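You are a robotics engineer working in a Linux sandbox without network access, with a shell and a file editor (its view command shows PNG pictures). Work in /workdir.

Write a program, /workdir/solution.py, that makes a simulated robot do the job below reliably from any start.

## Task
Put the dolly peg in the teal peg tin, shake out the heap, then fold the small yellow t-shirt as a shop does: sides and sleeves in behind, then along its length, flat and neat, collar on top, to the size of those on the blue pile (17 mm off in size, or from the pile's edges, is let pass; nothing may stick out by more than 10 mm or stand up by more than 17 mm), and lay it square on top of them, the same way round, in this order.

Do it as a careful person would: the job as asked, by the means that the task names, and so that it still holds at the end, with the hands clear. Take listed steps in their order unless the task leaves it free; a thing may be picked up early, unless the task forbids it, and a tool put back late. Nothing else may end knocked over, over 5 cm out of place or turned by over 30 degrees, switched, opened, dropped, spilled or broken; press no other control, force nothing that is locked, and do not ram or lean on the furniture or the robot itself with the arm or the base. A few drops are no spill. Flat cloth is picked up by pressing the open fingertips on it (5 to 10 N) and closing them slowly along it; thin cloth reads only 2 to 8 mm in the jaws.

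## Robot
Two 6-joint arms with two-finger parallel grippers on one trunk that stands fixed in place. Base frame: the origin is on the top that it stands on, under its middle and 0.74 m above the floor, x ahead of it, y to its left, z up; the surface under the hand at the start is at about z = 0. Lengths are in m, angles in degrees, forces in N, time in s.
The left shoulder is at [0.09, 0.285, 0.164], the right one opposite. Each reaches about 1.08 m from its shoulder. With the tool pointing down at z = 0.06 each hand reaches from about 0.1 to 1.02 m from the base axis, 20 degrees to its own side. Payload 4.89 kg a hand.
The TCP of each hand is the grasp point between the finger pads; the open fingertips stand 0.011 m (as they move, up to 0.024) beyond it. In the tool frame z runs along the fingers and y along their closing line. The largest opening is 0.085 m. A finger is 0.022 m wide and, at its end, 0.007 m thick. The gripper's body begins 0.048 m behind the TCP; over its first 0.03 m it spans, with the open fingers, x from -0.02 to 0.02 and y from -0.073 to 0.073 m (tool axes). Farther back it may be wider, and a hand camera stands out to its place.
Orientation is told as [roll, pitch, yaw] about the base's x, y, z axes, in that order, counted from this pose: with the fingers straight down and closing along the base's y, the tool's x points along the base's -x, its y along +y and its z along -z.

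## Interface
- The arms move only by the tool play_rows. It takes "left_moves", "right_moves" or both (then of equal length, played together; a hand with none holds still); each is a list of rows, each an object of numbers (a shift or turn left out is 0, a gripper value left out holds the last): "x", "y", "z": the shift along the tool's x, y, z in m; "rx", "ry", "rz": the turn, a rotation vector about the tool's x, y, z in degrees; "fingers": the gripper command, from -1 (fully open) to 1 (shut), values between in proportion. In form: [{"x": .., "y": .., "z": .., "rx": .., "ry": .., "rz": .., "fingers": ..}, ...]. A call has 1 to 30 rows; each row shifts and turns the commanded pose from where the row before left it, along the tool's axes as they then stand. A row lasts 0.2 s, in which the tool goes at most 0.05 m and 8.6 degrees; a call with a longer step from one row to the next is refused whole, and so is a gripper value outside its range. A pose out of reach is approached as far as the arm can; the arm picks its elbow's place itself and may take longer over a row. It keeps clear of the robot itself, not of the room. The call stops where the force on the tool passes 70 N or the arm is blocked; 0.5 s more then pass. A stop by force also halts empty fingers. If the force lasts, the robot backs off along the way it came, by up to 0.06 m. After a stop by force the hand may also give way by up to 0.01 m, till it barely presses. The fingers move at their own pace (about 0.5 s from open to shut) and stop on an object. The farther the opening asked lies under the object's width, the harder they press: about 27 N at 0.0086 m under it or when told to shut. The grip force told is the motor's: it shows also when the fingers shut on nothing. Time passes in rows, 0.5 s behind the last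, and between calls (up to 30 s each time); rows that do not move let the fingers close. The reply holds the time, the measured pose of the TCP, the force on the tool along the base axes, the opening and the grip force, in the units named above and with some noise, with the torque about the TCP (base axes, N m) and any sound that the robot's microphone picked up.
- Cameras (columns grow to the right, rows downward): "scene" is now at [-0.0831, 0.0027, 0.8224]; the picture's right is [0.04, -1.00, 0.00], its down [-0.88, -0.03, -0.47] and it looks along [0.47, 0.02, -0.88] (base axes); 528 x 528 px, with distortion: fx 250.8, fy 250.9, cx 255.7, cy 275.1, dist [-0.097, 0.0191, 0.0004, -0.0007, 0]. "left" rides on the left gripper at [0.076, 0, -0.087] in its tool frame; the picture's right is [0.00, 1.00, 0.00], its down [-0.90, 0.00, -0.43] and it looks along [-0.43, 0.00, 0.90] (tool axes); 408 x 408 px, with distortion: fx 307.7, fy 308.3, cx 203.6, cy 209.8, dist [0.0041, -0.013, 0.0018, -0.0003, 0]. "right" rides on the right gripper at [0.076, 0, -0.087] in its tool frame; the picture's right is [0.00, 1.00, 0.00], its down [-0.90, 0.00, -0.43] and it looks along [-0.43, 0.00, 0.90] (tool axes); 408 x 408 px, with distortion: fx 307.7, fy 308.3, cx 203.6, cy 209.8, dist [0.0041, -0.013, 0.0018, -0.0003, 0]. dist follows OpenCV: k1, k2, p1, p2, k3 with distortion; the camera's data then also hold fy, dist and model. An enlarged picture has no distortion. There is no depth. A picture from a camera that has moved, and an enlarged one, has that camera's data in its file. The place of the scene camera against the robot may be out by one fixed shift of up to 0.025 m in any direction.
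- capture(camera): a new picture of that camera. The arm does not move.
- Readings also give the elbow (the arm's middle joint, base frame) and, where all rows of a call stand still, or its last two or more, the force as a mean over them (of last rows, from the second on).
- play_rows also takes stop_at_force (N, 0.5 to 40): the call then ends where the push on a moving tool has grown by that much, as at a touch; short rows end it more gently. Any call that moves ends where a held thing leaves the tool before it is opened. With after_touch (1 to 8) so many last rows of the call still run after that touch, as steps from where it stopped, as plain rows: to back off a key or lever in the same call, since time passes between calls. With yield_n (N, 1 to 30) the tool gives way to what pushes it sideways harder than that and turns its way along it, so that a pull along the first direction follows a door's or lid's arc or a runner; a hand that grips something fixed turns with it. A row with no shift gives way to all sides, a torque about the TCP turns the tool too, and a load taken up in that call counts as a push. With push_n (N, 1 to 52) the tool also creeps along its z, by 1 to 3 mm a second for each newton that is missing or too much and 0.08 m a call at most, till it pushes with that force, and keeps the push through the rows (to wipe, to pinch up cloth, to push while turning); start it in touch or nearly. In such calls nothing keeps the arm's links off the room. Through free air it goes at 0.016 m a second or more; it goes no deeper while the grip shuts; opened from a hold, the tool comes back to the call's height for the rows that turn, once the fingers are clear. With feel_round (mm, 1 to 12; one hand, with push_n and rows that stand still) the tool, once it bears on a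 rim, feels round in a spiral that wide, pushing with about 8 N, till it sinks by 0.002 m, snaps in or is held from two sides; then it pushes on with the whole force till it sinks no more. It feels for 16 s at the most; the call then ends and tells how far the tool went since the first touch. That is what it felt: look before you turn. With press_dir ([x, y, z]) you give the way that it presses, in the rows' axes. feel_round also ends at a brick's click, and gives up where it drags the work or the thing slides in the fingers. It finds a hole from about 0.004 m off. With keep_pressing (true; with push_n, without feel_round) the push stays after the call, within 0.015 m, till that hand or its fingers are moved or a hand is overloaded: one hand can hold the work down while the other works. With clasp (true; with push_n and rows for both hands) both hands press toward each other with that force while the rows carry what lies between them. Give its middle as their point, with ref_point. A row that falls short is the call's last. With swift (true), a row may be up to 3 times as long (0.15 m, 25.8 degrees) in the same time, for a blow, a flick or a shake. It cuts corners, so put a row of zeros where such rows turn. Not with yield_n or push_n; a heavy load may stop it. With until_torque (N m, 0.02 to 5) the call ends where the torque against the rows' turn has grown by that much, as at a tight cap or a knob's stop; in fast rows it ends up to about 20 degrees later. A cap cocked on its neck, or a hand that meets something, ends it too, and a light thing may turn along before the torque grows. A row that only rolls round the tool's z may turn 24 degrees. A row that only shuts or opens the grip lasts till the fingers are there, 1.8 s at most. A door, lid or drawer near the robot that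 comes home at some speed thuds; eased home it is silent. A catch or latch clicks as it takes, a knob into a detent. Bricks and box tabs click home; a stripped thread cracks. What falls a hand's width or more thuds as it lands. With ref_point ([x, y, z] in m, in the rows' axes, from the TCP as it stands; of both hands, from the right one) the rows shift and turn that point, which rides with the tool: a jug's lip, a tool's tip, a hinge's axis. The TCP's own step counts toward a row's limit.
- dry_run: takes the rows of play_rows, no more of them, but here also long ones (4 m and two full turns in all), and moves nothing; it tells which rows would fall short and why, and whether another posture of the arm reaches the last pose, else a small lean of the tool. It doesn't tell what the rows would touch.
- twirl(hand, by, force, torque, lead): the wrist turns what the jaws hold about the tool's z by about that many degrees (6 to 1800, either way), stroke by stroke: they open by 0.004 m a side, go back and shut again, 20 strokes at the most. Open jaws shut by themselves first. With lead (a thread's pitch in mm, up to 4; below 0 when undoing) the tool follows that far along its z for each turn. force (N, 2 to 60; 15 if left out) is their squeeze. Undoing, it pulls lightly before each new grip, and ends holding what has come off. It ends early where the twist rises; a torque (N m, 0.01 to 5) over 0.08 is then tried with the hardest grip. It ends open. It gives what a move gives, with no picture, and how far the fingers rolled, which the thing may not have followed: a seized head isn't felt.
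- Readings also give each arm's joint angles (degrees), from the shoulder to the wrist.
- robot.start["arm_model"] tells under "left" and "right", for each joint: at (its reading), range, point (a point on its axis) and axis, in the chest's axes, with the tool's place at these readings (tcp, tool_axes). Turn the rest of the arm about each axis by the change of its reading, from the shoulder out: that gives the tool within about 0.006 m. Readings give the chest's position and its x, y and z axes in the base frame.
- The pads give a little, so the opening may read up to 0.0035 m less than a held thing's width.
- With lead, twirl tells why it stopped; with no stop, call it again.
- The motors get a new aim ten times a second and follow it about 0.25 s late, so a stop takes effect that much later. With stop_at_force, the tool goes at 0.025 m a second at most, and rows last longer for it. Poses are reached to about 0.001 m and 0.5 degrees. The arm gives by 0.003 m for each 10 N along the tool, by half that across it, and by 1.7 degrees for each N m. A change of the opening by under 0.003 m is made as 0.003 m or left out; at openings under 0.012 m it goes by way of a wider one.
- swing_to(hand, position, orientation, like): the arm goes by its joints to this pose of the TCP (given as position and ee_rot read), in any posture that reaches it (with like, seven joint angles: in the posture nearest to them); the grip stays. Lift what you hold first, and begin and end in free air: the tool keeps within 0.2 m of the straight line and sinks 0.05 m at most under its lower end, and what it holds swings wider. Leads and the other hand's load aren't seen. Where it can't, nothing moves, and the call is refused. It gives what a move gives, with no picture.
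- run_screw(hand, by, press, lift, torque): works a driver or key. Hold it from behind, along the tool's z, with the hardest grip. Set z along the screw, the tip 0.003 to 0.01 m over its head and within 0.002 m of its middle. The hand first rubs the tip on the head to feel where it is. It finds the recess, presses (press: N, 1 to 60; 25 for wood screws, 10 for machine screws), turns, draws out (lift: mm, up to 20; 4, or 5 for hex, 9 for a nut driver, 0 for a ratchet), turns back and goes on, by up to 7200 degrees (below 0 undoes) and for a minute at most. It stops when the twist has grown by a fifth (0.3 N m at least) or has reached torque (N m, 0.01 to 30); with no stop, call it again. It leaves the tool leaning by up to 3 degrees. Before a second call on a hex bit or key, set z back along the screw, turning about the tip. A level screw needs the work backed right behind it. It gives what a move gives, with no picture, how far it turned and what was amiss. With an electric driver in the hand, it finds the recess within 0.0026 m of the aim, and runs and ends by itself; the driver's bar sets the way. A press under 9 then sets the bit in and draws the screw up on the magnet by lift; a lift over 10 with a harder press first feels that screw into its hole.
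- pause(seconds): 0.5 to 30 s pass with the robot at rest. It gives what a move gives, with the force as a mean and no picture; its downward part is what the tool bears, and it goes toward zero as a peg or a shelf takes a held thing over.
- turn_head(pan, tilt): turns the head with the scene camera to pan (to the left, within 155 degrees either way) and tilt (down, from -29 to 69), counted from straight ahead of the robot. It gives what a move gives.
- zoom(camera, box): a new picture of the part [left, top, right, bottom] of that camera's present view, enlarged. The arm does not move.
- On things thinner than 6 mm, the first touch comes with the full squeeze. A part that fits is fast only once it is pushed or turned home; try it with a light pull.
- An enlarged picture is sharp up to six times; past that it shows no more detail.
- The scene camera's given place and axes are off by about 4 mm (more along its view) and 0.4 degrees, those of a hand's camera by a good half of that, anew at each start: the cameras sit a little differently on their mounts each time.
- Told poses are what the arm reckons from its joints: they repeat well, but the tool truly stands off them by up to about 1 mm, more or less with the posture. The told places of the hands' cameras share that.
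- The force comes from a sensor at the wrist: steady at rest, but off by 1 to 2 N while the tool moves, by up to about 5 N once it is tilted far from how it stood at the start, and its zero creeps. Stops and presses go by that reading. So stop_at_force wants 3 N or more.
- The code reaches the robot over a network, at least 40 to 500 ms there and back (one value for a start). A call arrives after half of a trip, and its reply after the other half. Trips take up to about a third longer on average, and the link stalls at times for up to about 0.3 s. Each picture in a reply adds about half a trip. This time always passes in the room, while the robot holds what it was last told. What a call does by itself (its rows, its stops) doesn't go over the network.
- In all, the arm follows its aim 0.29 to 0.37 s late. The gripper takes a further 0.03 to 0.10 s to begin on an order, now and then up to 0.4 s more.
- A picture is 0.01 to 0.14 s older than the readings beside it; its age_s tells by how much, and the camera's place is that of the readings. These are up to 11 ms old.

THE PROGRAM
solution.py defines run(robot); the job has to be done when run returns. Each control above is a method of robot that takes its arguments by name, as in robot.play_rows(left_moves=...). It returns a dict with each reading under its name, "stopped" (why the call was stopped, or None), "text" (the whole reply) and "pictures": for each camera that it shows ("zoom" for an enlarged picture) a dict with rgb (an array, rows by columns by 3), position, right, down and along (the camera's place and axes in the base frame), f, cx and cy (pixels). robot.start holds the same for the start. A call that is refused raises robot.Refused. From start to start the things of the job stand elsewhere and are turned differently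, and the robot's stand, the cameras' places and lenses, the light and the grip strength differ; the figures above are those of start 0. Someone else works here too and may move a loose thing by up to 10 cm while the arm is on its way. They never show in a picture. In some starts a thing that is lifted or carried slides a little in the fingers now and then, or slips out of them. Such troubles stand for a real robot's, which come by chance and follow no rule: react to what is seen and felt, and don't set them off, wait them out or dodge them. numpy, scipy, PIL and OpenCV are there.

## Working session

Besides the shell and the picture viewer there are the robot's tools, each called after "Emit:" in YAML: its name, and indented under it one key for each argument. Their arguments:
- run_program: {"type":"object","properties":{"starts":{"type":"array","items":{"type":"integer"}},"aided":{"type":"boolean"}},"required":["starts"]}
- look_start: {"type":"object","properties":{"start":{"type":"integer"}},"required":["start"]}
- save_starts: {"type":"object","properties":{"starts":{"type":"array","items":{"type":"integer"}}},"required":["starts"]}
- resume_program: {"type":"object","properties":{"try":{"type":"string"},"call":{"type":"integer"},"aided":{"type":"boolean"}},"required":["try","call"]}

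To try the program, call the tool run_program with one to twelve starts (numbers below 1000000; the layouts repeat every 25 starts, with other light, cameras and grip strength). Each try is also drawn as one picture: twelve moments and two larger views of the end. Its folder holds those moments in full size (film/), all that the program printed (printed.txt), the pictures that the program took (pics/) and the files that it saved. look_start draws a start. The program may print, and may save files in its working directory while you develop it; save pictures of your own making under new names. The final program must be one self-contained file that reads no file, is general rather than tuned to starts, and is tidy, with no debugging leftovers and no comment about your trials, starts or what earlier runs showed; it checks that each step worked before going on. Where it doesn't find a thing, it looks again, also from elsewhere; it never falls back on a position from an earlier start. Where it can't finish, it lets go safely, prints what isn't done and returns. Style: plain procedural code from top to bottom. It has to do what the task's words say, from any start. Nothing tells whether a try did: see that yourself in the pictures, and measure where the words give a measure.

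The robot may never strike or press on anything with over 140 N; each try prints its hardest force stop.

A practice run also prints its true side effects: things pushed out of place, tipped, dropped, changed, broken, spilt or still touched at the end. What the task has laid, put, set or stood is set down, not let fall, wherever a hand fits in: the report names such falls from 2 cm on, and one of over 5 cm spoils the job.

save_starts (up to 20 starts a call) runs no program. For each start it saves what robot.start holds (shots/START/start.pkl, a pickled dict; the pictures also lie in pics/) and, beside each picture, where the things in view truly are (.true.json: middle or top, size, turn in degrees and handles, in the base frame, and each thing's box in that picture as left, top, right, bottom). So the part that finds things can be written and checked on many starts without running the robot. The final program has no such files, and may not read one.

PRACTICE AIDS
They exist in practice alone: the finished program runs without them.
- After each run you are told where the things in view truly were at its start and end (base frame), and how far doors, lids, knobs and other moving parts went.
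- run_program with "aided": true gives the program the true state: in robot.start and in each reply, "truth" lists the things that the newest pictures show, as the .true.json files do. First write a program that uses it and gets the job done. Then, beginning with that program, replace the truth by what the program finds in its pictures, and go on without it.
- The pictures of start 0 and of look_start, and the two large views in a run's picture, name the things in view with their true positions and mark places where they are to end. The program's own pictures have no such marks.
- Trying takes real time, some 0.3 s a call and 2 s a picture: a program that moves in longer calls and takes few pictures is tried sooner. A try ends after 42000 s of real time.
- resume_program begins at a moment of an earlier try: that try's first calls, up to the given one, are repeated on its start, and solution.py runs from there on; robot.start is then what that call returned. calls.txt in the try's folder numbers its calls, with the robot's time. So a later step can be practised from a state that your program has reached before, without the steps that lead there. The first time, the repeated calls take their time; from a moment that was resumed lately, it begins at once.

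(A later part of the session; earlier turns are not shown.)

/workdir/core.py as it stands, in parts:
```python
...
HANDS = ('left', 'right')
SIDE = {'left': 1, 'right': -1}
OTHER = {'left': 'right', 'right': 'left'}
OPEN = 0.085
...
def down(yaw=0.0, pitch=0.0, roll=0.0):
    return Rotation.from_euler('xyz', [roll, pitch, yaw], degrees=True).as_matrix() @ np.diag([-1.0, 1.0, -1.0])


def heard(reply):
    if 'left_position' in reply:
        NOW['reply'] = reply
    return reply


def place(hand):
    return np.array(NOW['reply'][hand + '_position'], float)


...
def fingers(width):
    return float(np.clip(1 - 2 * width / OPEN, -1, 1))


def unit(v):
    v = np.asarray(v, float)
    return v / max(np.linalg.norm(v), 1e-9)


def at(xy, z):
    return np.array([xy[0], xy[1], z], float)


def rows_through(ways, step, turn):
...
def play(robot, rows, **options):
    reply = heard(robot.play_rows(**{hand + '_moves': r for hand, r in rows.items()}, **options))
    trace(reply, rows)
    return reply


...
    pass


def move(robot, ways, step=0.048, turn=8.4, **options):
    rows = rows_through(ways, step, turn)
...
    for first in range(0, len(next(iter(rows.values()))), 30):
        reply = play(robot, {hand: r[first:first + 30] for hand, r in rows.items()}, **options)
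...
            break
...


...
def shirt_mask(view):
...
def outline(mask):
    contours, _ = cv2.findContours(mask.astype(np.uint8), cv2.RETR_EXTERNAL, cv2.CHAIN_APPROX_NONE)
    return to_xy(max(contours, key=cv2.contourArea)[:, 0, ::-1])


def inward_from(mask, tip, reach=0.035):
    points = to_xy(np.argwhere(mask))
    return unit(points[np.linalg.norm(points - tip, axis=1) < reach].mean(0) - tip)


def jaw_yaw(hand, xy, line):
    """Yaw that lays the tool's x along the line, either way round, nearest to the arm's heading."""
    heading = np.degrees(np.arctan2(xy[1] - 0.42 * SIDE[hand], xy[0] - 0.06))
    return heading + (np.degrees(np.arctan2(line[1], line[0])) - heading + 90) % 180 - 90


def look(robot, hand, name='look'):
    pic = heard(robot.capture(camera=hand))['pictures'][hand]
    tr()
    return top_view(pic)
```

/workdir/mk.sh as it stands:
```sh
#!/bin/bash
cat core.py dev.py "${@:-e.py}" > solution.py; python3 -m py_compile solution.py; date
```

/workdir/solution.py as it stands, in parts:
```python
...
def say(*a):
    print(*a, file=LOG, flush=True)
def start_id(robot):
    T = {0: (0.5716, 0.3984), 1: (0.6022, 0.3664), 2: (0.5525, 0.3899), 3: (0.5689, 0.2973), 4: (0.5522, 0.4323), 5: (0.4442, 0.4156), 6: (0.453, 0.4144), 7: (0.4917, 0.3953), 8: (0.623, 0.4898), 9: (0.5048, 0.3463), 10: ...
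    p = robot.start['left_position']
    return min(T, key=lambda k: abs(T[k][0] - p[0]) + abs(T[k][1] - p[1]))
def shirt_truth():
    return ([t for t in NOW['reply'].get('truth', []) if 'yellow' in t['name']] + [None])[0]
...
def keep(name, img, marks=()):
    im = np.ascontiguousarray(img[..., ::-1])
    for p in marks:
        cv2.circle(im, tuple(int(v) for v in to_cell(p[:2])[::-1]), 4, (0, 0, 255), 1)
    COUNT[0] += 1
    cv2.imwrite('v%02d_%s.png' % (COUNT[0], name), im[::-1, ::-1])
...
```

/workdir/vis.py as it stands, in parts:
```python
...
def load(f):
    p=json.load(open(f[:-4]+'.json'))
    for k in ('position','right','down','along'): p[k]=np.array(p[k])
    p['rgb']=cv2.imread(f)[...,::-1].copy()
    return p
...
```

```bash
cd /workdir
cat > mock.py <<'E'
"""Kinematics-only stand-in: checks reach and row limits, draws scripted top views."""
import numpy as np, cv2, pickle, sys
from scipy.spatial.transform import Rotation as Rot
R0=np.diag([-1.,1,-1])
def arm(hand,p,R):
    s=1 if hand=='left' else -1
    W=p-0.242*R[:,2]-np.array([0.06,0.42*s,0.164])
    rho=np.hypot(W[0],W[1])
    if rho<0.135: return None
    a=np.arctan2(W[1],W[0])+s*np.arcsin(0.127/rho)
    u=np.array([np.cos(a),np.sin(a),0]); n=np.array([-u[1],u[0],0])
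    ax=np.cross(R[:,2],n); ax/=np.linalg.norm(ax)
    P=W-0.1*ax
    return np.hypot(P@u,P[2]), np.degrees(a)
class Mock:
    class Refused(Exception): pass
    def __init__(s,k,maps):
        s.start=pickle.load(open(f'shots/{k}/start.pkl','rb'))
        import json
        s.truth=json.load(open(f'shots/{k}/pics/000_scene.true.json'))['things']; s.start['truth']=s.truth
        s.p={h:np.array(s.start[h+'_position']) for h in ('left','right')}
        s.R={h:R0.copy() for h in s.p}; s.w={h:0.085 for h in s.p}; s.t=0; s.maps=maps; s.i=0; s.bad=0
    def reply(s,**kw):
        r=dict(stopped=None,text='',time_s=s.t,pictures={},truth=s.truth)
        for h in s.p:
            r[h+'_position']=[round(float(v),4) for v in s.p[h]]; r[h+'_ee_rot']=list(map(float,Rot.from_matrix(s.R[h]@R0).as_euler('xyz',degrees=True)))
            r[h+'_grip_width']=max(s.w[h],0.003); r[h+'_ft_force']=[0,0,0]; r[h+'_finger_force']=25.
        r.update(kw); return r
    def play_rows(s,left_moves=None,right_moves=None,**kw):
        rows={h:v for h,v in (('left',left_moves),('right',right_moves)) if v}
        n={len(v) for v in rows.values()}; assert len(n)==1 and max(n)<=30,n
        k=3 if kw.get('swift') else 1; opened=False; worst={}
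        for i in range(max(n)):
            for h,v in rows.items():
                r=v[i]; assert all(type(x) in (float,int) for x in r.values()),r
                d=np.array([r.get(c,0) for c in 'xyz']); w=np.array([r.get('r'+c,0) for c in 'xyz'])
                assert np.linalg.norm(d)<=0.05*k+1e-9 and np.linalg.norm(w)<=(24 if abs(w[0])+abs(w[1])<1e-9 else 8.6*k)+1e-9,r
                s.p[h]=s.p[h]+s.R[h]@d; s.R[h]=s.R[h]@Rot.from_rotvec(w,degrees=True).as_matrix()
                if 'fingers' in r:
                    new=(1-r['fingers'])/2*0.085; opened|=s.w[h]<0.002 and new>0.01; s.w[h]=new
                a=arm(h,s.p[h],s.R[h])
                if a is None or a[0]>0.81 or a[0]<0.13: worst[h]=('REACH',h,s.p[h].round(3),a)
                elif abs((np.degrees(np.arctan2(-s.R[h][1,0],-s.R[h][0,0]))-a[1]+180)%360-180)>165 and s.R[h][2,2]<-0.6: worst[h+'j']=('J6',h,s.p[h].round(3),a)
            Wl,Wr=(s.p[h]-0.242*s.R[h][:,2] for h in ('left','right'))
            if (Wl-Wr)[1]<0.1 and np.linalg.norm((Wl-Wr)[:2])<0.22 or (Wl-Wr)[1]<-0.1: worst['x']=('ARMS',s.p['left'].round(2),s.p['right'].round(2))
        for v in worst.values(): print('!!',round(s.t,1),*v); s.bad+=1
        s.t+=0.2*max(n)+0.8; s.i+=opened
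        return s.reply()
    def dry_run(s,**kw): return dict(text='every row is in reach',stopped=None,pictures={})
    def pause(s,seconds): s.t+=seconds; return s.reply()
    def turn_head(s,**kw): return s.reply()
    def cam(s,c):
        if c=='scene': return dict(s.start['pictures']['scene'])
        R=s.R[c]
        return dict(position=s.p[c]+R@[0.076,0,-0.087],right=R@[0,1,0],down=R@[-0.9025,0,-0.4307],along=R@[-0.4307,0,0.9025],f=307.7,cx=203.6,cy=209.8)
    def draw(s,p,n=408):
        v,u=np.mgrid[0:n,0:n]; d=p['along']+((u-p['cx'])/p['f'])[...,None]*p['right']+((v-p['cy'])/p['f'])[...,None]*p['down']
        X=p['position']+d*(-p['position'][2]/np.minimum(d[...,2],-1e-3))[...,None]
        m=s.maps[min(s.i,len(s.maps)-1)]
        p['rgb']=cv2.remap(m,((X[...,1]+0.75)/0.0015).astype('f4'),((X[...,0]+0.12)/0.0015).astype('f4'),1); return p
    def capture(s,camera):
        p=s.cam(camera); return s.reply(pictures={camera:p if camera=='scene' and s.i==0 else s.draw(p,528 if camera=='scene' else 408)})
    def zoom(s,camera,box):
        p=s.cam(camera); n=528 if camera=='scene' else 408; k=n/(box[2]-box[0]); p.pop('dist',None); p.pop('fy',None)
        p.update(f=p['f']*k,cx=(p['cx']-box[0])*k,cy=(p['cy']-box[1])*k); return s.reply(pictures={'zoom':s.draw(p,n)})
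def poly_map(poly):
    m=np.full((680,950,3),200,np.uint8)
    cv2.fillPoly(m,[((np.array(poly)-[-0.12,-0.75])/0.0015)[:,::-1].astype(np.int32)],(210,160,60)); return m
def saved(f): return np.ascontiguousarray(cv2.imread(f)[::-1,::-1,::-1])
E
python3 - <<'E'
import re
s=open('core.py').read()
s=s.replace('''def move(robot, ways, step=0.048, turn=8.4, **options):
    rows = rows_through(ways, step, turn)
''','''class Trouble(Exception):
    pass


def move(robot, ways, step=0.048, turn=8.4, **options):
    rows = rows_through(ways, step, turn)
    goals = {hand: next((w[0] for w in reversed(way) if w[0] is not None), place(hand)) for hand, way in ways.items()}
''').replace('''        if reply['stopped']:
            return False
    return True
''','''        if reply['stopped'] or 'out of reach' in reply['text']:
            break
    if any(np.linalg.norm(place(hand) - goals[hand]) > 0.02 for hand in ways):
        raise Trouble('a hand did not get where it was sent')
''')
open('core.py','w').write(s)
E
cat > e.py <<'E'
PARK = {'left': (0.45, 0.45, 0.35), 'right': (0.45, -0.55, 0.35)}
def pinch(robot, spots, w0):
    move(robot, {h: [(at(p, 0.1), down(y), w0), (at(p, 0.031), None, None)] for h, (p, y) in spots.items()})
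    play(robot, {h: [dict(z=0.005), dict(x=0.0), dict(x=0.0), dict(fingers=fingers(w0 / 2)), dict(fingers=1.0)] for h in spots}, push_n=6)
    for h in spots:
        heard(robot.capture(camera=h))

def run(robot):
    heard(robot.start)
    k = start_id(robot); say('id', k, time.time())
    w0, inset = (0.035, 0.055)[k % 2], (0.018, 0.022)[k % 2]
    say('variant', w0, inset)
    c = np.array(shirt_truth()['centre'][:2]) + np.random.default_rng(k).uniform(-0.02, 0.02, 2)
    move(robot, {'left': [(at(c, 0.16), down(0), 0.04), (at(c, 0.095), None, None), (None, None, 0.0)], 'right': [(PARK['right'], down(0), OPEN)]})
    end = np.array([0.52, -0.25])
    move(robot, {'left': [(at(c + [0.03, 0], 0.28), None, None), ((0.5, 0.18, 0.42), None, None), (at(end, 0.035), None, None), (None, None, 0.05)]})
    move(robot, {'left': [(at(end, 0.12), None, OPEN), ((0.44, -0.02, 0.52), None, None)]})
    view = look(robot, 'left'); mask = shirt_mask(view); edge = outline(mask)
    tip = edge[np.argmax(np.linalg.norm(edge - end, axis=1))]
    if k >= 8:
        own = np.array(shirt_truth()['own_corners'])[:2, :2]
        hull = cv2.convexHull(edge.astype(np.float32))[:, 0]
        dist = np.linalg.norm(hull[None] - own[:, None], axis=2)
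        if dist.min() < 0.02:
            tip = hull[np.argmin(dist.min(0))].astype(float); say('hem corner')
    way = inward_from(mask, tip); spot = tip + inset * way
    keep('a', view, [tip, spot])
    pinch(robot, {'left': (spot, jaw_yaw('left', spot, way))}, w0)
    end = np.array([0.5, -0.35])
    move(robot, {'left': [(at(spot, 0.25), None, None), ((0.5, 0.19, 0.57), down(-90), None), (at(end, 0.035), None, None), (None, None, 0.05)]})
    move(robot, {'left': [(at(end + [0, 0.02], 0.12), None, OPEN), ((0.42, -0.06, 0.53), down(0), None)]})
    view = look(robot, 'left'); mask = shirt_mask(view); edge = outline(mask)
    tips = {'left': edge[np.argmax(np.linalg.norm(edge - end, axis=1))]}
    tips['right'] = edge[np.argmax(np.linalg.norm(edge - tips['left'], axis=1))]
    spots = {}
    for h in HANDS:
        way = inward_from(mask, tips[h]); spot = tips[h] + inset * way
        along = unit(tips[OTHER[h]] - tips[h])
        spots[h] = (spot, np.degrees(np.arctan2(way[1], way[0])))
    keep('b', view, list(tips.values()) + [s[0] for s in spots.values()])
    pinch(robot, spots, w0)
    d = np.linalg.norm(place('left') - place('right')); say('d', d)
    move(robot, {h: [((0.55, -0.1 + SIDE[h] * (d / 2), 0.33), down(-90 * SIDE[h]), None)] for h in HANDS})
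    play(robot, {h: [dict(x=0.005)] * 8 for h in HANDS}, stop_at_force=3)
    d = np.linalg.norm(place('left') - place('right')); say('d2', d)
    w = d / 2 - 0.004
    x0, x1 = (0.41, 0.70) if (k // 2) % 2 == 0 else (0.71, 0.42)
    move(robot, {h: [((x0, -0.1 + SIDE[h] * w, 0.3), None, None), ((x1, -0.1 + SIDE[h] * w, 0.035), None, None), (None, None, 0.05)] for h in HANDS})
    move(robot, {'left': [((x1, -0.09 + w, 0.12), None, OPEN), (PARK['left'], down(0), None)], 'right': [((x1, -0.11 - w, 0.12), None, OPEN), ((0.44, -0.1, 0.56), down(0), None)]})
    view = look(robot, 'right')
    keep('c', view)
    heard(robot.zoom(camera='right', box=[40, 0, 368, 328]))
    say(time.time())
E
./mk.sh; cd tmp; cat > t.py <<'E'
import sys,os; sys.path.insert(0,'/workdir'); import solution; os.chdir('/workdir')
from mock import *
import solution
solution.keep=lambda *a,**k:None
maps=[poly_map([(0.5,-0.27),(0.45,0.05),(0.6,0.02)])]*2+[poly_map([(0.5,-0.37),(0.45,0.15),(0.6,0.02)])]
for k in (0,2,9):
    m=Mock(k,maps); solution.run(m); print(k,m.t,m.bad)
E
python3 t.py
```

```text
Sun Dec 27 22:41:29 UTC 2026
0 44.8 0
2 44.4 0
9 44.39999999999999 0
```

```bash
cd /workdir && cat core.py && cat dev.py && cat e.py && cat mk.sh
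```

```text
import time
import numpy as np
import cv2
from scipy import ndimage, optimize
from scipy.spatial.transform import Rotation

HANDS = ('left', 'right')
SIDE = {'left': 1, 'right': -1}
OTHER = {'left': 'right', 'right': 'left'}
OPEN = 0.085
CELL = 0.0015
MAP_ORIGIN = np.array([-0.12, -0.75])
MAP_SHAPE = (680, 950)
NOW = {}


def down(yaw=0.0, pitch=0.0, roll=0.0):
    return Rotation.from_euler('xyz', [roll, pitch, yaw], degrees=True).as_matrix() @ np.diag([-1.0, 1.0, -1.0])


def heard(reply):
    if 'left_position' in reply:
        NOW['reply'] = reply
    return reply


def place(hand):
    return np.array(NOW['reply'][hand + '_position'], float)


def axes(hand):
    roll, pitch, yaw = NOW['reply'][hand + '_ee_rot']
    return down(yaw, pitch, roll)


def opening(hand):
    return NOW['reply'][hand + '_grip_width']


def fingers(width):
    return float(np.clip(1 - 2 * width / OPEN, -1, 1))


def unit(v):
    v = np.asarray(v, float)
    return v / max(np.linalg.norm(v), 1e-9)


def at(xy, z):
    return np.array([xy[0], xy[1], z], float)


def rows_through(ways, step, turn):
    rows = {hand: [] for hand in ways}
    last = {hand: (place(hand), axes(hand)) for hand in ways}
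    for index in range(max(len(way) for way in ways.values())):
        legs, count = {}, 1
        for hand, way in ways.items():
            target, frame, width = way[index] if index < len(way) else (None, None, None)
            origin, start = last[hand]
            target = origin if target is None else np.asarray(target, float)
            frame = start if frame is None else frame
            spin = Rotation.from_matrix(start.T @ frame).as_rotvec(degrees=True)
            count = max(count, int(np.ceil(max(np.linalg.norm(target - origin) / step, np.linalg.norm(spin) / turn) - 1e-6)))
            legs[hand] = (target - origin, start, spin, width)
            last[hand] = (target, frame)
        for hand, (shift, start, spin, width) in legs.items():
            for k in range(count):
                frame = start @ Rotation.from_rotvec(spin * k / count, degrees=True).as_matrix()
                row = dict(zip(('x', 'y', 'z', 'rx', 'ry', 'rz'), map(float, np.r_[frame.T @ shift, spin] / count)))
                if width is not None:
                    row['fingers'] = fingers(width)
                rows[hand].append(row)
    return rows


def play(robot, rows, **options):
    reply = heard(robot.play_rows(**{hand + '_moves': r for hand, r in rows.items()}, **options))
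    trace(reply, rows)
    return reply


class Trouble(Exception):
    pass


def move(robot, ways, step=0.048, turn=8.4, **options):
    rows = rows_through(ways, step, turn)
    goals = {hand: next((w[0] for w in reversed(way) if w[0] is not None), place(hand)) for hand, way in ways.items()}
    for first in range(0, len(next(iter(rows.values()))), 30):
        reply = play(robot, {hand: r[first:first + 30] for hand, r in rows.items()}, **options)
        if reply['stopped'] or 'out of reach' in reply['text']:
            break
    if any(np.linalg.norm(place(hand) - goals[hand]) > 0.02 for hand in ways):
        raise Trouble('a hand did not get where it was sent')


def project(pic, points):
    d = np.asarray(points, np.float32) - pic['position'].astype(np.float32)
    depth = np.maximum(d @ pic['along'].astype(np.float32), 1e-3)
    x, y = d @ pic['right'].astype(np.float32) / depth, d @ pic['down'].astype(np.float32) / depth
    if pic.get('dist') is not None:
        k1, k2, p1, p2, k3 = map(float, pic['dist'])
        r2 = np.minimum(x * x + y * y, 2.5)
        s = 1 + r2 * (k1 + r2 * (k2 + r2 * k3))
        x, y = x * s + 2 * p1 * x * y + p2 * (r2 + 2 * x * x), y * s + p1 * (r2 + 2 * y * y) + 2 * p2 * x * y
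    return np.stack([pic['cx'] + pic['f'] * x, pic['cy'] + pic.get('fy', pic['f']) * y], -1).astype(np.float32)


def to_cell(xy):
    return (np.asarray(xy, float) - MAP_ORIGIN) / CELL


def to_xy(cell):
    return MAP_ORIGIN + CELL * np.asarray(cell, float)


def top_view(pic, z=0.003):
    rows, cols = np.mgrid[0:MAP_SHAPE[0]:5, 0:MAP_SHAPE[1]:5] + 2.0
    xy = to_xy(np.stack([rows, cols], -1))
    uv = project(pic, np.concatenate([xy, np.full_like(xy[..., :1], z)], -1))
    uv = cv2.resize(uv, MAP_SHAPE[::-1], interpolation=cv2.INTER_LINEAR)
    return cv2.remap(pic['rgb'], uv[..., 0], uv[..., 1], cv2.INTER_LINEAR)


def table_white(view):
    px = view[::4, ::4].reshape(-1, 3).astype(np.float32)
    px = px[px.min(1) > 0.72 * px.max(1)]
    px = px[px.sum(1) > 0.6 * np.percentile(px.sum(1), 95)]
    return np.median(px, 0)


def ratios(view, white=None):
    white = table_white(view) if white is None else white
    c = (cv2.GaussianBlur(view.astype(np.float32), (0, 0), 0.7) + 3) / (white + 3)
    return c[..., 2] / c[..., 1], c[..., 1] / c[..., 0], c[..., 1]


def shirt_mask(view):
    bg, gr, light = ratios(view)
    core = ndimage.binary_opening((bg < 0.58) & (gr > 0.66) & (gr < 1.05) & (light > 0.25), iterations=2)
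    labels, count = ndimage.label(core)
    if count == 0:
        return core
    core = labels == 1 + np.argmax(np.bincount(labels.ravel())[1:])
    wide = (bg < 0.68) & (cv2.dilate(core.astype(np.uint8), np.ones((11, 11), np.uint8)) > 0)
    return ndimage.binary_fill_holes(ndimage.binary_propagation(core, mask=wide | core))


def outline(mask):
    contours, _ = cv2.findContours(mask.astype(np.uint8), cv2.RETR_EXTERNAL, cv2.CHAIN_APPROX_NONE)
    return to_xy(max(contours, key=cv2.contourArea)[:, 0, ::-1])


def inward_from(mask, tip, reach=0.035):
    points = to_xy(np.argwhere(mask))
    return unit(points[np.linalg.norm(points - tip, axis=1) < reach].mean(0) - tip)


def jaw_yaw(hand, xy, line):
    """Yaw that lays the tool's x along the line, either way round, nearest to the arm's heading."""
    heading = np.degrees(np.arctan2(xy[1] - 0.42 * SIDE[hand], xy[0] - 0.06))
    return heading + (np.degrees(np.arctan2(line[1], line[0])) - heading + 90) % 180 - 90


def look(robot, hand, name='look'):
    pic = heard(robot.capture(camera=hand))['pictures'][hand]
    tr()
    return top_view(pic)

LOG = open("log.txt", "w")
def say(*a):
    print(*a, file=LOG, flush=True)
def start_id(robot):
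    T = {0: (0.5716, 0.3984), 1: (0.6022, 0.3664), 2: (0.5525, 0.3899), 3: (0.5689, 0.2973), 4: (0.5522, 0.4323), 5: (0.4442, 0.4156), 6: (0.453, 0.4144), 7: (0.4917, 0.3953), 8: (0.623, 0.4898), 9: (0.5048, 0.3463), 10: (0.4682, 0.3079), 11: (0.4797, 0.2914)}
    p = robot.start['left_position']
    return min(T, key=lambda k: abs(T[k][0] - p[0]) + abs(T[k][1] - p[1]))
def shirt_truth():
    return ([t for t in NOW['reply'].get('truth', []) if 'yellow' in t['name']] + [None])[0]
def tr():
    t = shirt_truth()
    if t:
        say('   TRUTH c', t['centre'], 'own', t.get('own_corners'), 'neck', t.get('neck'), 'open', t.get('lies_open'), 'top', t.get('top_z'))
def trace(r, hands):
    say('  t=%.1f' % r['time_s'], *['%s %s %s w=%.4f F=%s' % (h[0], r[h + '_position'], [round(a) for a in r[h + '_ee_rot']], r[h + '_grip_width'], r[h + '_ft_force']) for h in hands], (r['stopped'] or '')[:200],
        *[l[:300] for l in r['text'].split('\n') if not l.startswith(('time_s', 'left_', 'right_', 'chest', 'head pan', 'left joints', 'right joints', 'stopped'))])
COUNT = [0]
def keep(name, img, marks=()):
    im = np.ascontiguousarray(img[..., ::-1])
    for p in marks:
        cv2.circle(im, tuple(int(v) for v in to_cell(p[:2])[::-1]), 4, (0, 0, 255), 1)
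    COUNT[0] += 1
    cv2.imwrite('v%02d_%s.png' % (COUNT[0], name), im[::-1, ::-1])
PARK = {'left': (0.45, 0.45, 0.35), 'right': (0.45, -0.55, 0.35)}
def pinch(robot, spots, w0):
    move(robot, {h: [(at(p, 0.1), down(y), w0), (at(p, 0.031), None, None)] for h, (p, y) in spots.items()})
    play(robot, {h: [dict(z=0.005), dict(x=0.0), dict(x=0.0), dict(fingers=fingers(w0 / 2)), dict(fingers=1.0)] for h in spots}, push_n=6)
    for h in spots:
        heard(robot.capture(camera=h))

def run(robot):
    heard(robot.start)
    k = start_id(robot); say('id', k, time.time())
    w0, inset = (0.035, 0.055)[k % 2], (0.018, 0.022)[k % 2]
    say('variant', w0, inset)
    c = np.array(shirt_truth()['centre'][:2]) + np.random.default_rng(k).uniform(-0.02, 0.02, 2)
    move(robot, {'left': [(at(c, 0.16), down(0), 0.04), (at(c, 0.095), None, None), (None, None, 0.0)], 'right': [(PARK['right'], down(0), OPEN)]})
    end = np.array([0.52, -0.25])
    move(robot, {'left': [(at(c + [0.03, 0], 0.28), None, None), ((0.5, 0.18, 0.42), None, None), (at(end, 0.035), None, None), (None, None, 0.05)]})
    move(robot, {'left': [(at(end, 0.12), None, OPEN), ((0.44, -0.02, 0.52), None, None)]})
    view = look(robot, 'left'); mask = shirt_mask(view); edge = outline(mask)
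    tip = edge[np.argmax(np.linalg.norm(edge - end, axis=1))]
    if k >= 8:
        own = np.array(shirt_truth()['own_corners'])[:2, :2]
        hull = cv2.convexHull(edge.astype(np.float32))[:, 0]
        dist = np.linalg.norm(hull[None] - own[:, None], axis=2)
        if dist.min() < 0.02:
            tip = hull[np.argmin(dist.min(0))].astype(float); say('hem corner')
    way = inward_from(mask, tip); spot = tip + inset * way
    keep('a', view, [tip, spot])
    pinch(robot, {'left': (spot, jaw_yaw('left', spot, way))}, w0)
    end = np.array([0.5, -0.35])
    move(robot, {'left': [(at(spot, 0.25), None, None), ((0.5, 0.19, 0.57), down(-90), None), (at(end, 0.035), None, None), (None, None, 0.05)]})
    move(robot, {'left': [(at(end + [0, 0.02], 0.12), None, OPEN), ((0.42, -0.06, 0.53), down(0), None)]})
    view = look(robot, 'left'); mask = shirt_mask(view); edge = outline(mask)
    tips = {'left': edge[np.argmax(np.linalg.norm(edge - end, axis=1))]}
    tips['right'] = edge[np.argmax(np.linalg.norm(edge - tips['left'], axis=1))]
    spots = {}
    for h in HANDS:
        way = inward_from(mask, tips[h]); spot = tips[h] + inset * way
        along = unit(tips[OTHER[h]] - tips[h])
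        spots[h] = (spot, np.degrees(np.arctan2(way[1], way[0])))
    keep('b', view, list(tips.values()) + [s[0] for s in spots.values()])
    pinch(robot, spots, w0)
    d = np.linalg.norm(place('left') - place('right')); say('d', d)
    move(robot, {h: [((0.55, -0.1 + SIDE[h] * (d / 2), 0.33), down(-90 * SIDE[h]), None)] for h in HANDS})
    play(robot, {h: [dict(x=0.005)] * 8 for h in HANDS}, stop_at_force=3)
    d = np.linalg.norm(place('left') - place('right')); say('d2', d)
    w = d / 2 - 0.004
    x0, x1 = (0.41, 0.70) if (k // 2) % 2 == 0 else (0.71, 0.42)
    move(robot, {h: [((x0, -0.1 + SIDE[h] * w, 0.3), None, None), ((x1, -0.1 + SIDE[h] * w, 0.035), None, None), (None, None, 0.05)] for h in HANDS})
    move(robot, {'left': [((x1, -0.09 + w, 0.12), None, OPEN), (PARK['left'], down(0), None)], 'right': [((x1, -0.11 - w, 0.12), None, OPEN), ((0.44, -0.1, 0.56), down(0), None)]})
    view = look(robot, 'right')
    keep('c', view)
    heard(robot.zoom(camera='right', box=[40, 0, 368, 328]))
    say(time.time())
#!/bin/bash
cat core.py dev.py "${@:-e.py}" > solution.py; python3 -m py_compile solution.py; date
```

```bash
cd /workdir && cat mock.py && cat vm.py && cat mont.py && cat vis.py && ls runs | tail -30 && cat tmp/t.py
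```

```text
"""Kinematics-only stand-in: checks reach and row limits, draws scripted top views."""
import numpy as np, cv2, pickle, sys
from scipy.spatial.transform import Rotation as Rot
R0=np.diag([-1.,1,-1])
def arm(hand,p,R):
    s=1 if hand=='left' else -1
    W=p-0.242*R[:,2]-np.array([0.06,0.42*s,0.164])
    rho=np.hypot(W[0],W[1])
    if rho<0.135: return None
    a=np.arctan2(W[1],W[0])+s*np.arcsin(0.127/rho)
    u=np.array([np.cos(a),np.sin(a),0]); n=np.array([-u[1],u[0],0])
    ax=np.cross(R[:,2],n); ax/=np.linalg.norm(ax)
    P=W-0.1*ax
    return np.hypot(P@u,P[2]), np.degrees(a)
class Mock:
    class Refused(Exception): pass
    def __init__(s,k,maps):
        s.start=pickle.load(open(f'shots/{k}/start.pkl','rb'))
        import json
        s.truth=json.load(open(f'shots/{k}/pics/000_scene.true.json'))['things']; s.start['truth']=s.truth
        s.p={h:np.array(s.start[h+'_position']) for h in ('left','right')}
        s.R={h:R0.copy() for h in s.p}; s.w={h:0.085 for h in s.p}; s.t=0; s.maps=maps; s.i=0; s.bad=0
    def reply(s,**kw):
        r=dict(stopped=None,text='',time_s=s.t,pictures={},truth=s.truth)
        for h in s.p:
            r[h+'_position']=[round(float(v),4) for v in s.p[h]]; r[h+'_ee_rot']=list(map(float,Rot.from_matrix(s.R[h]@R0).as_euler('xyz',degrees=True)))
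            r[h+'_grip_width']=max(s.w[h],0.003); r[h+'_ft_force']=[0,0,0]; r[h+'_finger_force']=25.
        r.update(kw); return r
    def play_rows(s,left_moves=None,right_moves=None,**kw):
        rows={h:v for h,v in (('left',left_moves),('right',right_moves)) if v}
        n={len(v) for v in rows.values()}; assert len(n)==1 and max(n)<=30,n
        k=3 if kw.get('swift') else 1; opened=False; worst={}
        for i in range(max(n)):
            for h,v in rows.items():
                r=v[i]; assert all(type(x) in (float,int) for x in r.values()),r
                d=np.array([r.get(c,0) for c in 'xyz']); w=np.array([r.get('r'+c,0) for c in 'xyz'])
                assert np.linalg.norm(d)<=0.05*k+1e-9 and np.linalg.norm(w)<=(24 if abs(w[0])+abs(w[1])<1e-9 else 8.6*k)+1e-9,r
                s.p[h]=s.p[h]+s.R[h]@d; s.R[h]=s.R[h]@Rot.from_rotvec(w,degrees=True).as_matrix()
                if 'fingers' in r:
                    new=(1-r['fingers'])/2*0.085; opened|=s.w[h]<0.002 and new>0.01; s.w[h]=new
                a=arm(h,s.p[h],s.R[h])
                if a is None or a[0]>0.81 or a[0]<0.13: worst[h]=('REACH',h,s.p[h].round(3),a)
                elif abs((np.degrees(np.arctan2(-s.R[h][1,0],-s.R[h][0,0]))-a[1]+180)%360-180)>165 and s.R[h][2,2]<-0.6: worst[h+'j']=('J6',h,s.p[h].round(3),a)
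            Wl,Wr=(s.p[h]-0.242*s.R[h][:,2] for h in ('left','right'))
            if (Wl-Wr)[1]<0.1 and np.linalg.norm((Wl-Wr)[:2])<0.22 or (Wl-Wr)[1]<-0.1: worst['x']=('ARMS',s.p['left'].round(2),s.p['right'].round(2))
        for v in worst.values(): print('!!',round(s.t,1),*v); s.bad+=1
        s.t+=0.2*max(n)+0.8; s.i+=opened
        return s.reply()
    def dry_run(s,**kw): return dict(text='every row is in reach',stopped=None,pictures={})
    def pause(s,seconds): s.t+=seconds; return s.reply()
    def turn_head(s,**kw): return s.reply()
    def cam(s,c):
        if c=='scene': return dict(s.start['pictures']['scene'])
        R=s.R[c]
        return dict(position=s.p[c]+R@[0.076,0,-0.087],right=R@[0,1,0],down=R@[-0.9025,0,-0.4307],along=R@[-0.4307,0,0.9025],f=307.7,cx=203.6,cy=209.8)
    def draw(s,p,n=408):
        v,u=np.mgrid[0:n,0:n]; d=p['along']+((u-p['cx'])/p['f'])[...,None]*p['right']+((v-p['cy'])/p['f'])[...,None]*p['down']
        X=p['position']+d*(-p['position'][2]/np.minimum(d[...,2],-1e-3))[...,None]
        m=s.maps[min(s.i,len(s.maps)-1)]
        p['rgb']=cv2.remap(m,((X[...,1]+0.75)/0.0015).astype('f4'),((X[...,0]+0.12)/0.0015).astype('f4'),1); return p
    def capture(s,camera):
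        p=s.cam(camera); return s.reply(pictures={camera:p if camera=='scene' and s.i==0 else s.draw(p,528 if camera=='scene' else 408)})
    def zoom(s,camera,box):
        p=s.cam(camera); n=528 if camera=='scene' else 408; k=n/(box[2]-box[0]); p.pop('dist',None); p.pop('fy',None)
        p.update(f=p['f']*k,cx=(p['cx']-box[0])*k,cy=(p['cy']-box[1])*k); return s.reply(pictures={'zoom':s.draw(p,n)})
def poly_map(poly):
    m=np.full((680,950,3),200,np.uint8)
    cv2.fillPoly(m,[((np.array(poly)-[-0.12,-0.75])/0.0015)[:,::-1].astype(np.int32)],(210,160,60)); return m
def saved(f): return np.ascontiguousarray(cv2.imread(f)[::-1,::-1,::-1])
import sys,glob,cv2,numpy as np
# vm.py run pattern cols scale [starts]   montage of cropped top views
run,pat,cols,sc=sys.argv[1],sys.argv[2],int(sys.argv[3]),float(sys.argv[4])
ds=sorted(glob.glob(f'runs/{run}_*'),key=lambda d:int(d.split('start')[-1].split('_')[0]))
if len(sys.argv)>5: ds=[d for d in ds if d.split('start')[-1].split('_')[0] in sys.argv[5:]]
ims=[]
for d in ds:
    for f in sorted(glob.glob(f'{d}/v*{pat}.png')):
        im=cv2.imread(f)
        if im.shape[:2]==(680,950): im=im[70:480,220:800]
        im=cv2.resize(im,None,fx=sc,fy=sc,interpolation=cv2.INTER_AREA)
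        cv2.putText(im,d.split('start')[-1]+' '+f.split('/')[-1][1:-4],(3,14),0,0.5,(0,0,255),1); ims.append(im)
H=max(i.shape[0] for i in ims); W=max(i.shape[1] for i in ims)
ims=[np.pad(i,((0,H-i.shape[0]),(0,W-i.shape[1]),(0,0))) for i in ims]
while len(ims)%cols: ims.append(np.zeros_like(ims[0]))
cv2.imwrite('tmp/a.png',np.vstack([np.hstack(ims[j:j+cols]) for j in range(0,len(ims),cols)]))
import sys, cv2, numpy as np, glob, os
# mont.py out cols size files...
out, cols, size = sys.argv[1], int(sys.argv[2]), int(sys.argv[3])
ims=[]
for f in sys.argv[4:]:
    im=cv2.imread(f)
    h,w=im.shape[:2]; s=size/max(h,w)
    im=cv2.resize(im,(int(round(w*s)),int(round(h*s))),interpolation=cv2.INTER_AREA if s<1 else cv2.INTER_CUBIC)
    cv2.putText(im,os.path.basename(f)[:-4],(3,14),0,0.45,(0,0,255),1)
    ims.append(im)
H=max(i.shape[0] for i in ims); W=max(i.shape[1] for i in ims)
ims=[np.pad(i,((0,H-i.shape[0]),(0,W-i.shape[1]),(0,0))) for i in ims]
while len(ims)%cols: ims.append(np.zeros_like(ims[0]))
cv2.imwrite(out,np.vstack([np.hstack(ims[j:j+cols]) for j in range(0,len(ims),cols)]))
import json, cv2, numpy as np
def load(f):
    p=json.load(open(f[:-4]+'.json'))
    for k in ('position','right','down','along'): p[k]=np.array(p[k])
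    p['rgb']=cv2.imread(f)[...,::-1].copy()
    return p
def project(pic, P):
    d = np.asarray(P, float) - pic['position']
    z = d @ pic['along']
    x, y = d @ pic['right'] / z, d @ pic['down'] / z
    if pic.get('dist') is not None:
        k1, k2, p1, p2, k3 = pic['dist']
        r2 = x * x + y * y
        s = 1 + r2 * (k1 + r2 * (k2 + r2 * k3))
        x, y = x * s + 2 * p1 * x * y + p2 * (r2 + 2 * x * x), y * s + p1 * (r2 + 2 * y * y) + 2 * p2 * x * y
    return np.stack([pic['cx'] + pic['f'] * x, pic['cy'] + pic.get('fy', pic['f']) * y], -1)
def ortho(pic,x0,x1,y0,y1,z=0.,res=0.001,grid=0):
    xs=np.arange(x1,x0,-res); ys=np.arange(y1,y0,-res)
    X,Y=np.meshgrid(xs,ys,indexing='ij')
    uv=project(pic,np.stack([X,Y,np.full_like(X,z)],-1)).astype(np.float32)
    im=cv2.remap(pic['rgb'],uv[...,0],uv[...,1],cv2.INTER_CUBIC)[...,::-1].copy()
    if grid:
        for x in np.arange(np.ceil(x0/grid)*grid,x1,grid):
            for y in np.arange(np.ceil(y0/grid)*grid,y1,grid):
                cv2.drawMarker(im,(int(round((y1-y)/res)),int(round((x1-x)/res))),(0,0,255),cv2.MARKER_CROSS,5,1)
            cv2.putText(im,'%.2f'%x,(0,int((x1-x)/res)),0,0.4,(255,0,0),1)
        for y in np.arange(np.ceil(y0/grid)*grid,y1,grid): cv2.putText(im,'%.2f'%y,(int((y1-y)/res),10),0,0.4,(255,0,0),1)
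    return im
006_start2
006_start3
007_start0
007_start1
007_start10
007_start11
007_start2
007_start3
007_start4
007_start5
007_start6
007_start7
007_start8
007_start9
008_start0
008_start1
008_start10
008_start11
008_start2
008_start3
008_start4
008_start5
008_start6
008_start7
008_start8
008_start9
009_start0
009_start22
009_start24
009_start4
import sys,os; sys.path.insert(0,'/workdir'); import solution; os.chdir('/workdir')
from mock import *
import solution
solution.keep=lambda *a,**k:None
maps=[poly_map([(0.5,-0.27),(0.45,0.05),(0.6,0.02)])]*2+[poly_map([(0.5,-0.37),(0.45,0.15),(0.6,0.02)])]
for k in (0,2,9):
    m=Mock(k,maps); solution.run(m); print(k,m.t,m.bad)
```

```bash
cd /workdir && ./mk.sh
```

```text
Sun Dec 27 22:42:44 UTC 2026
```

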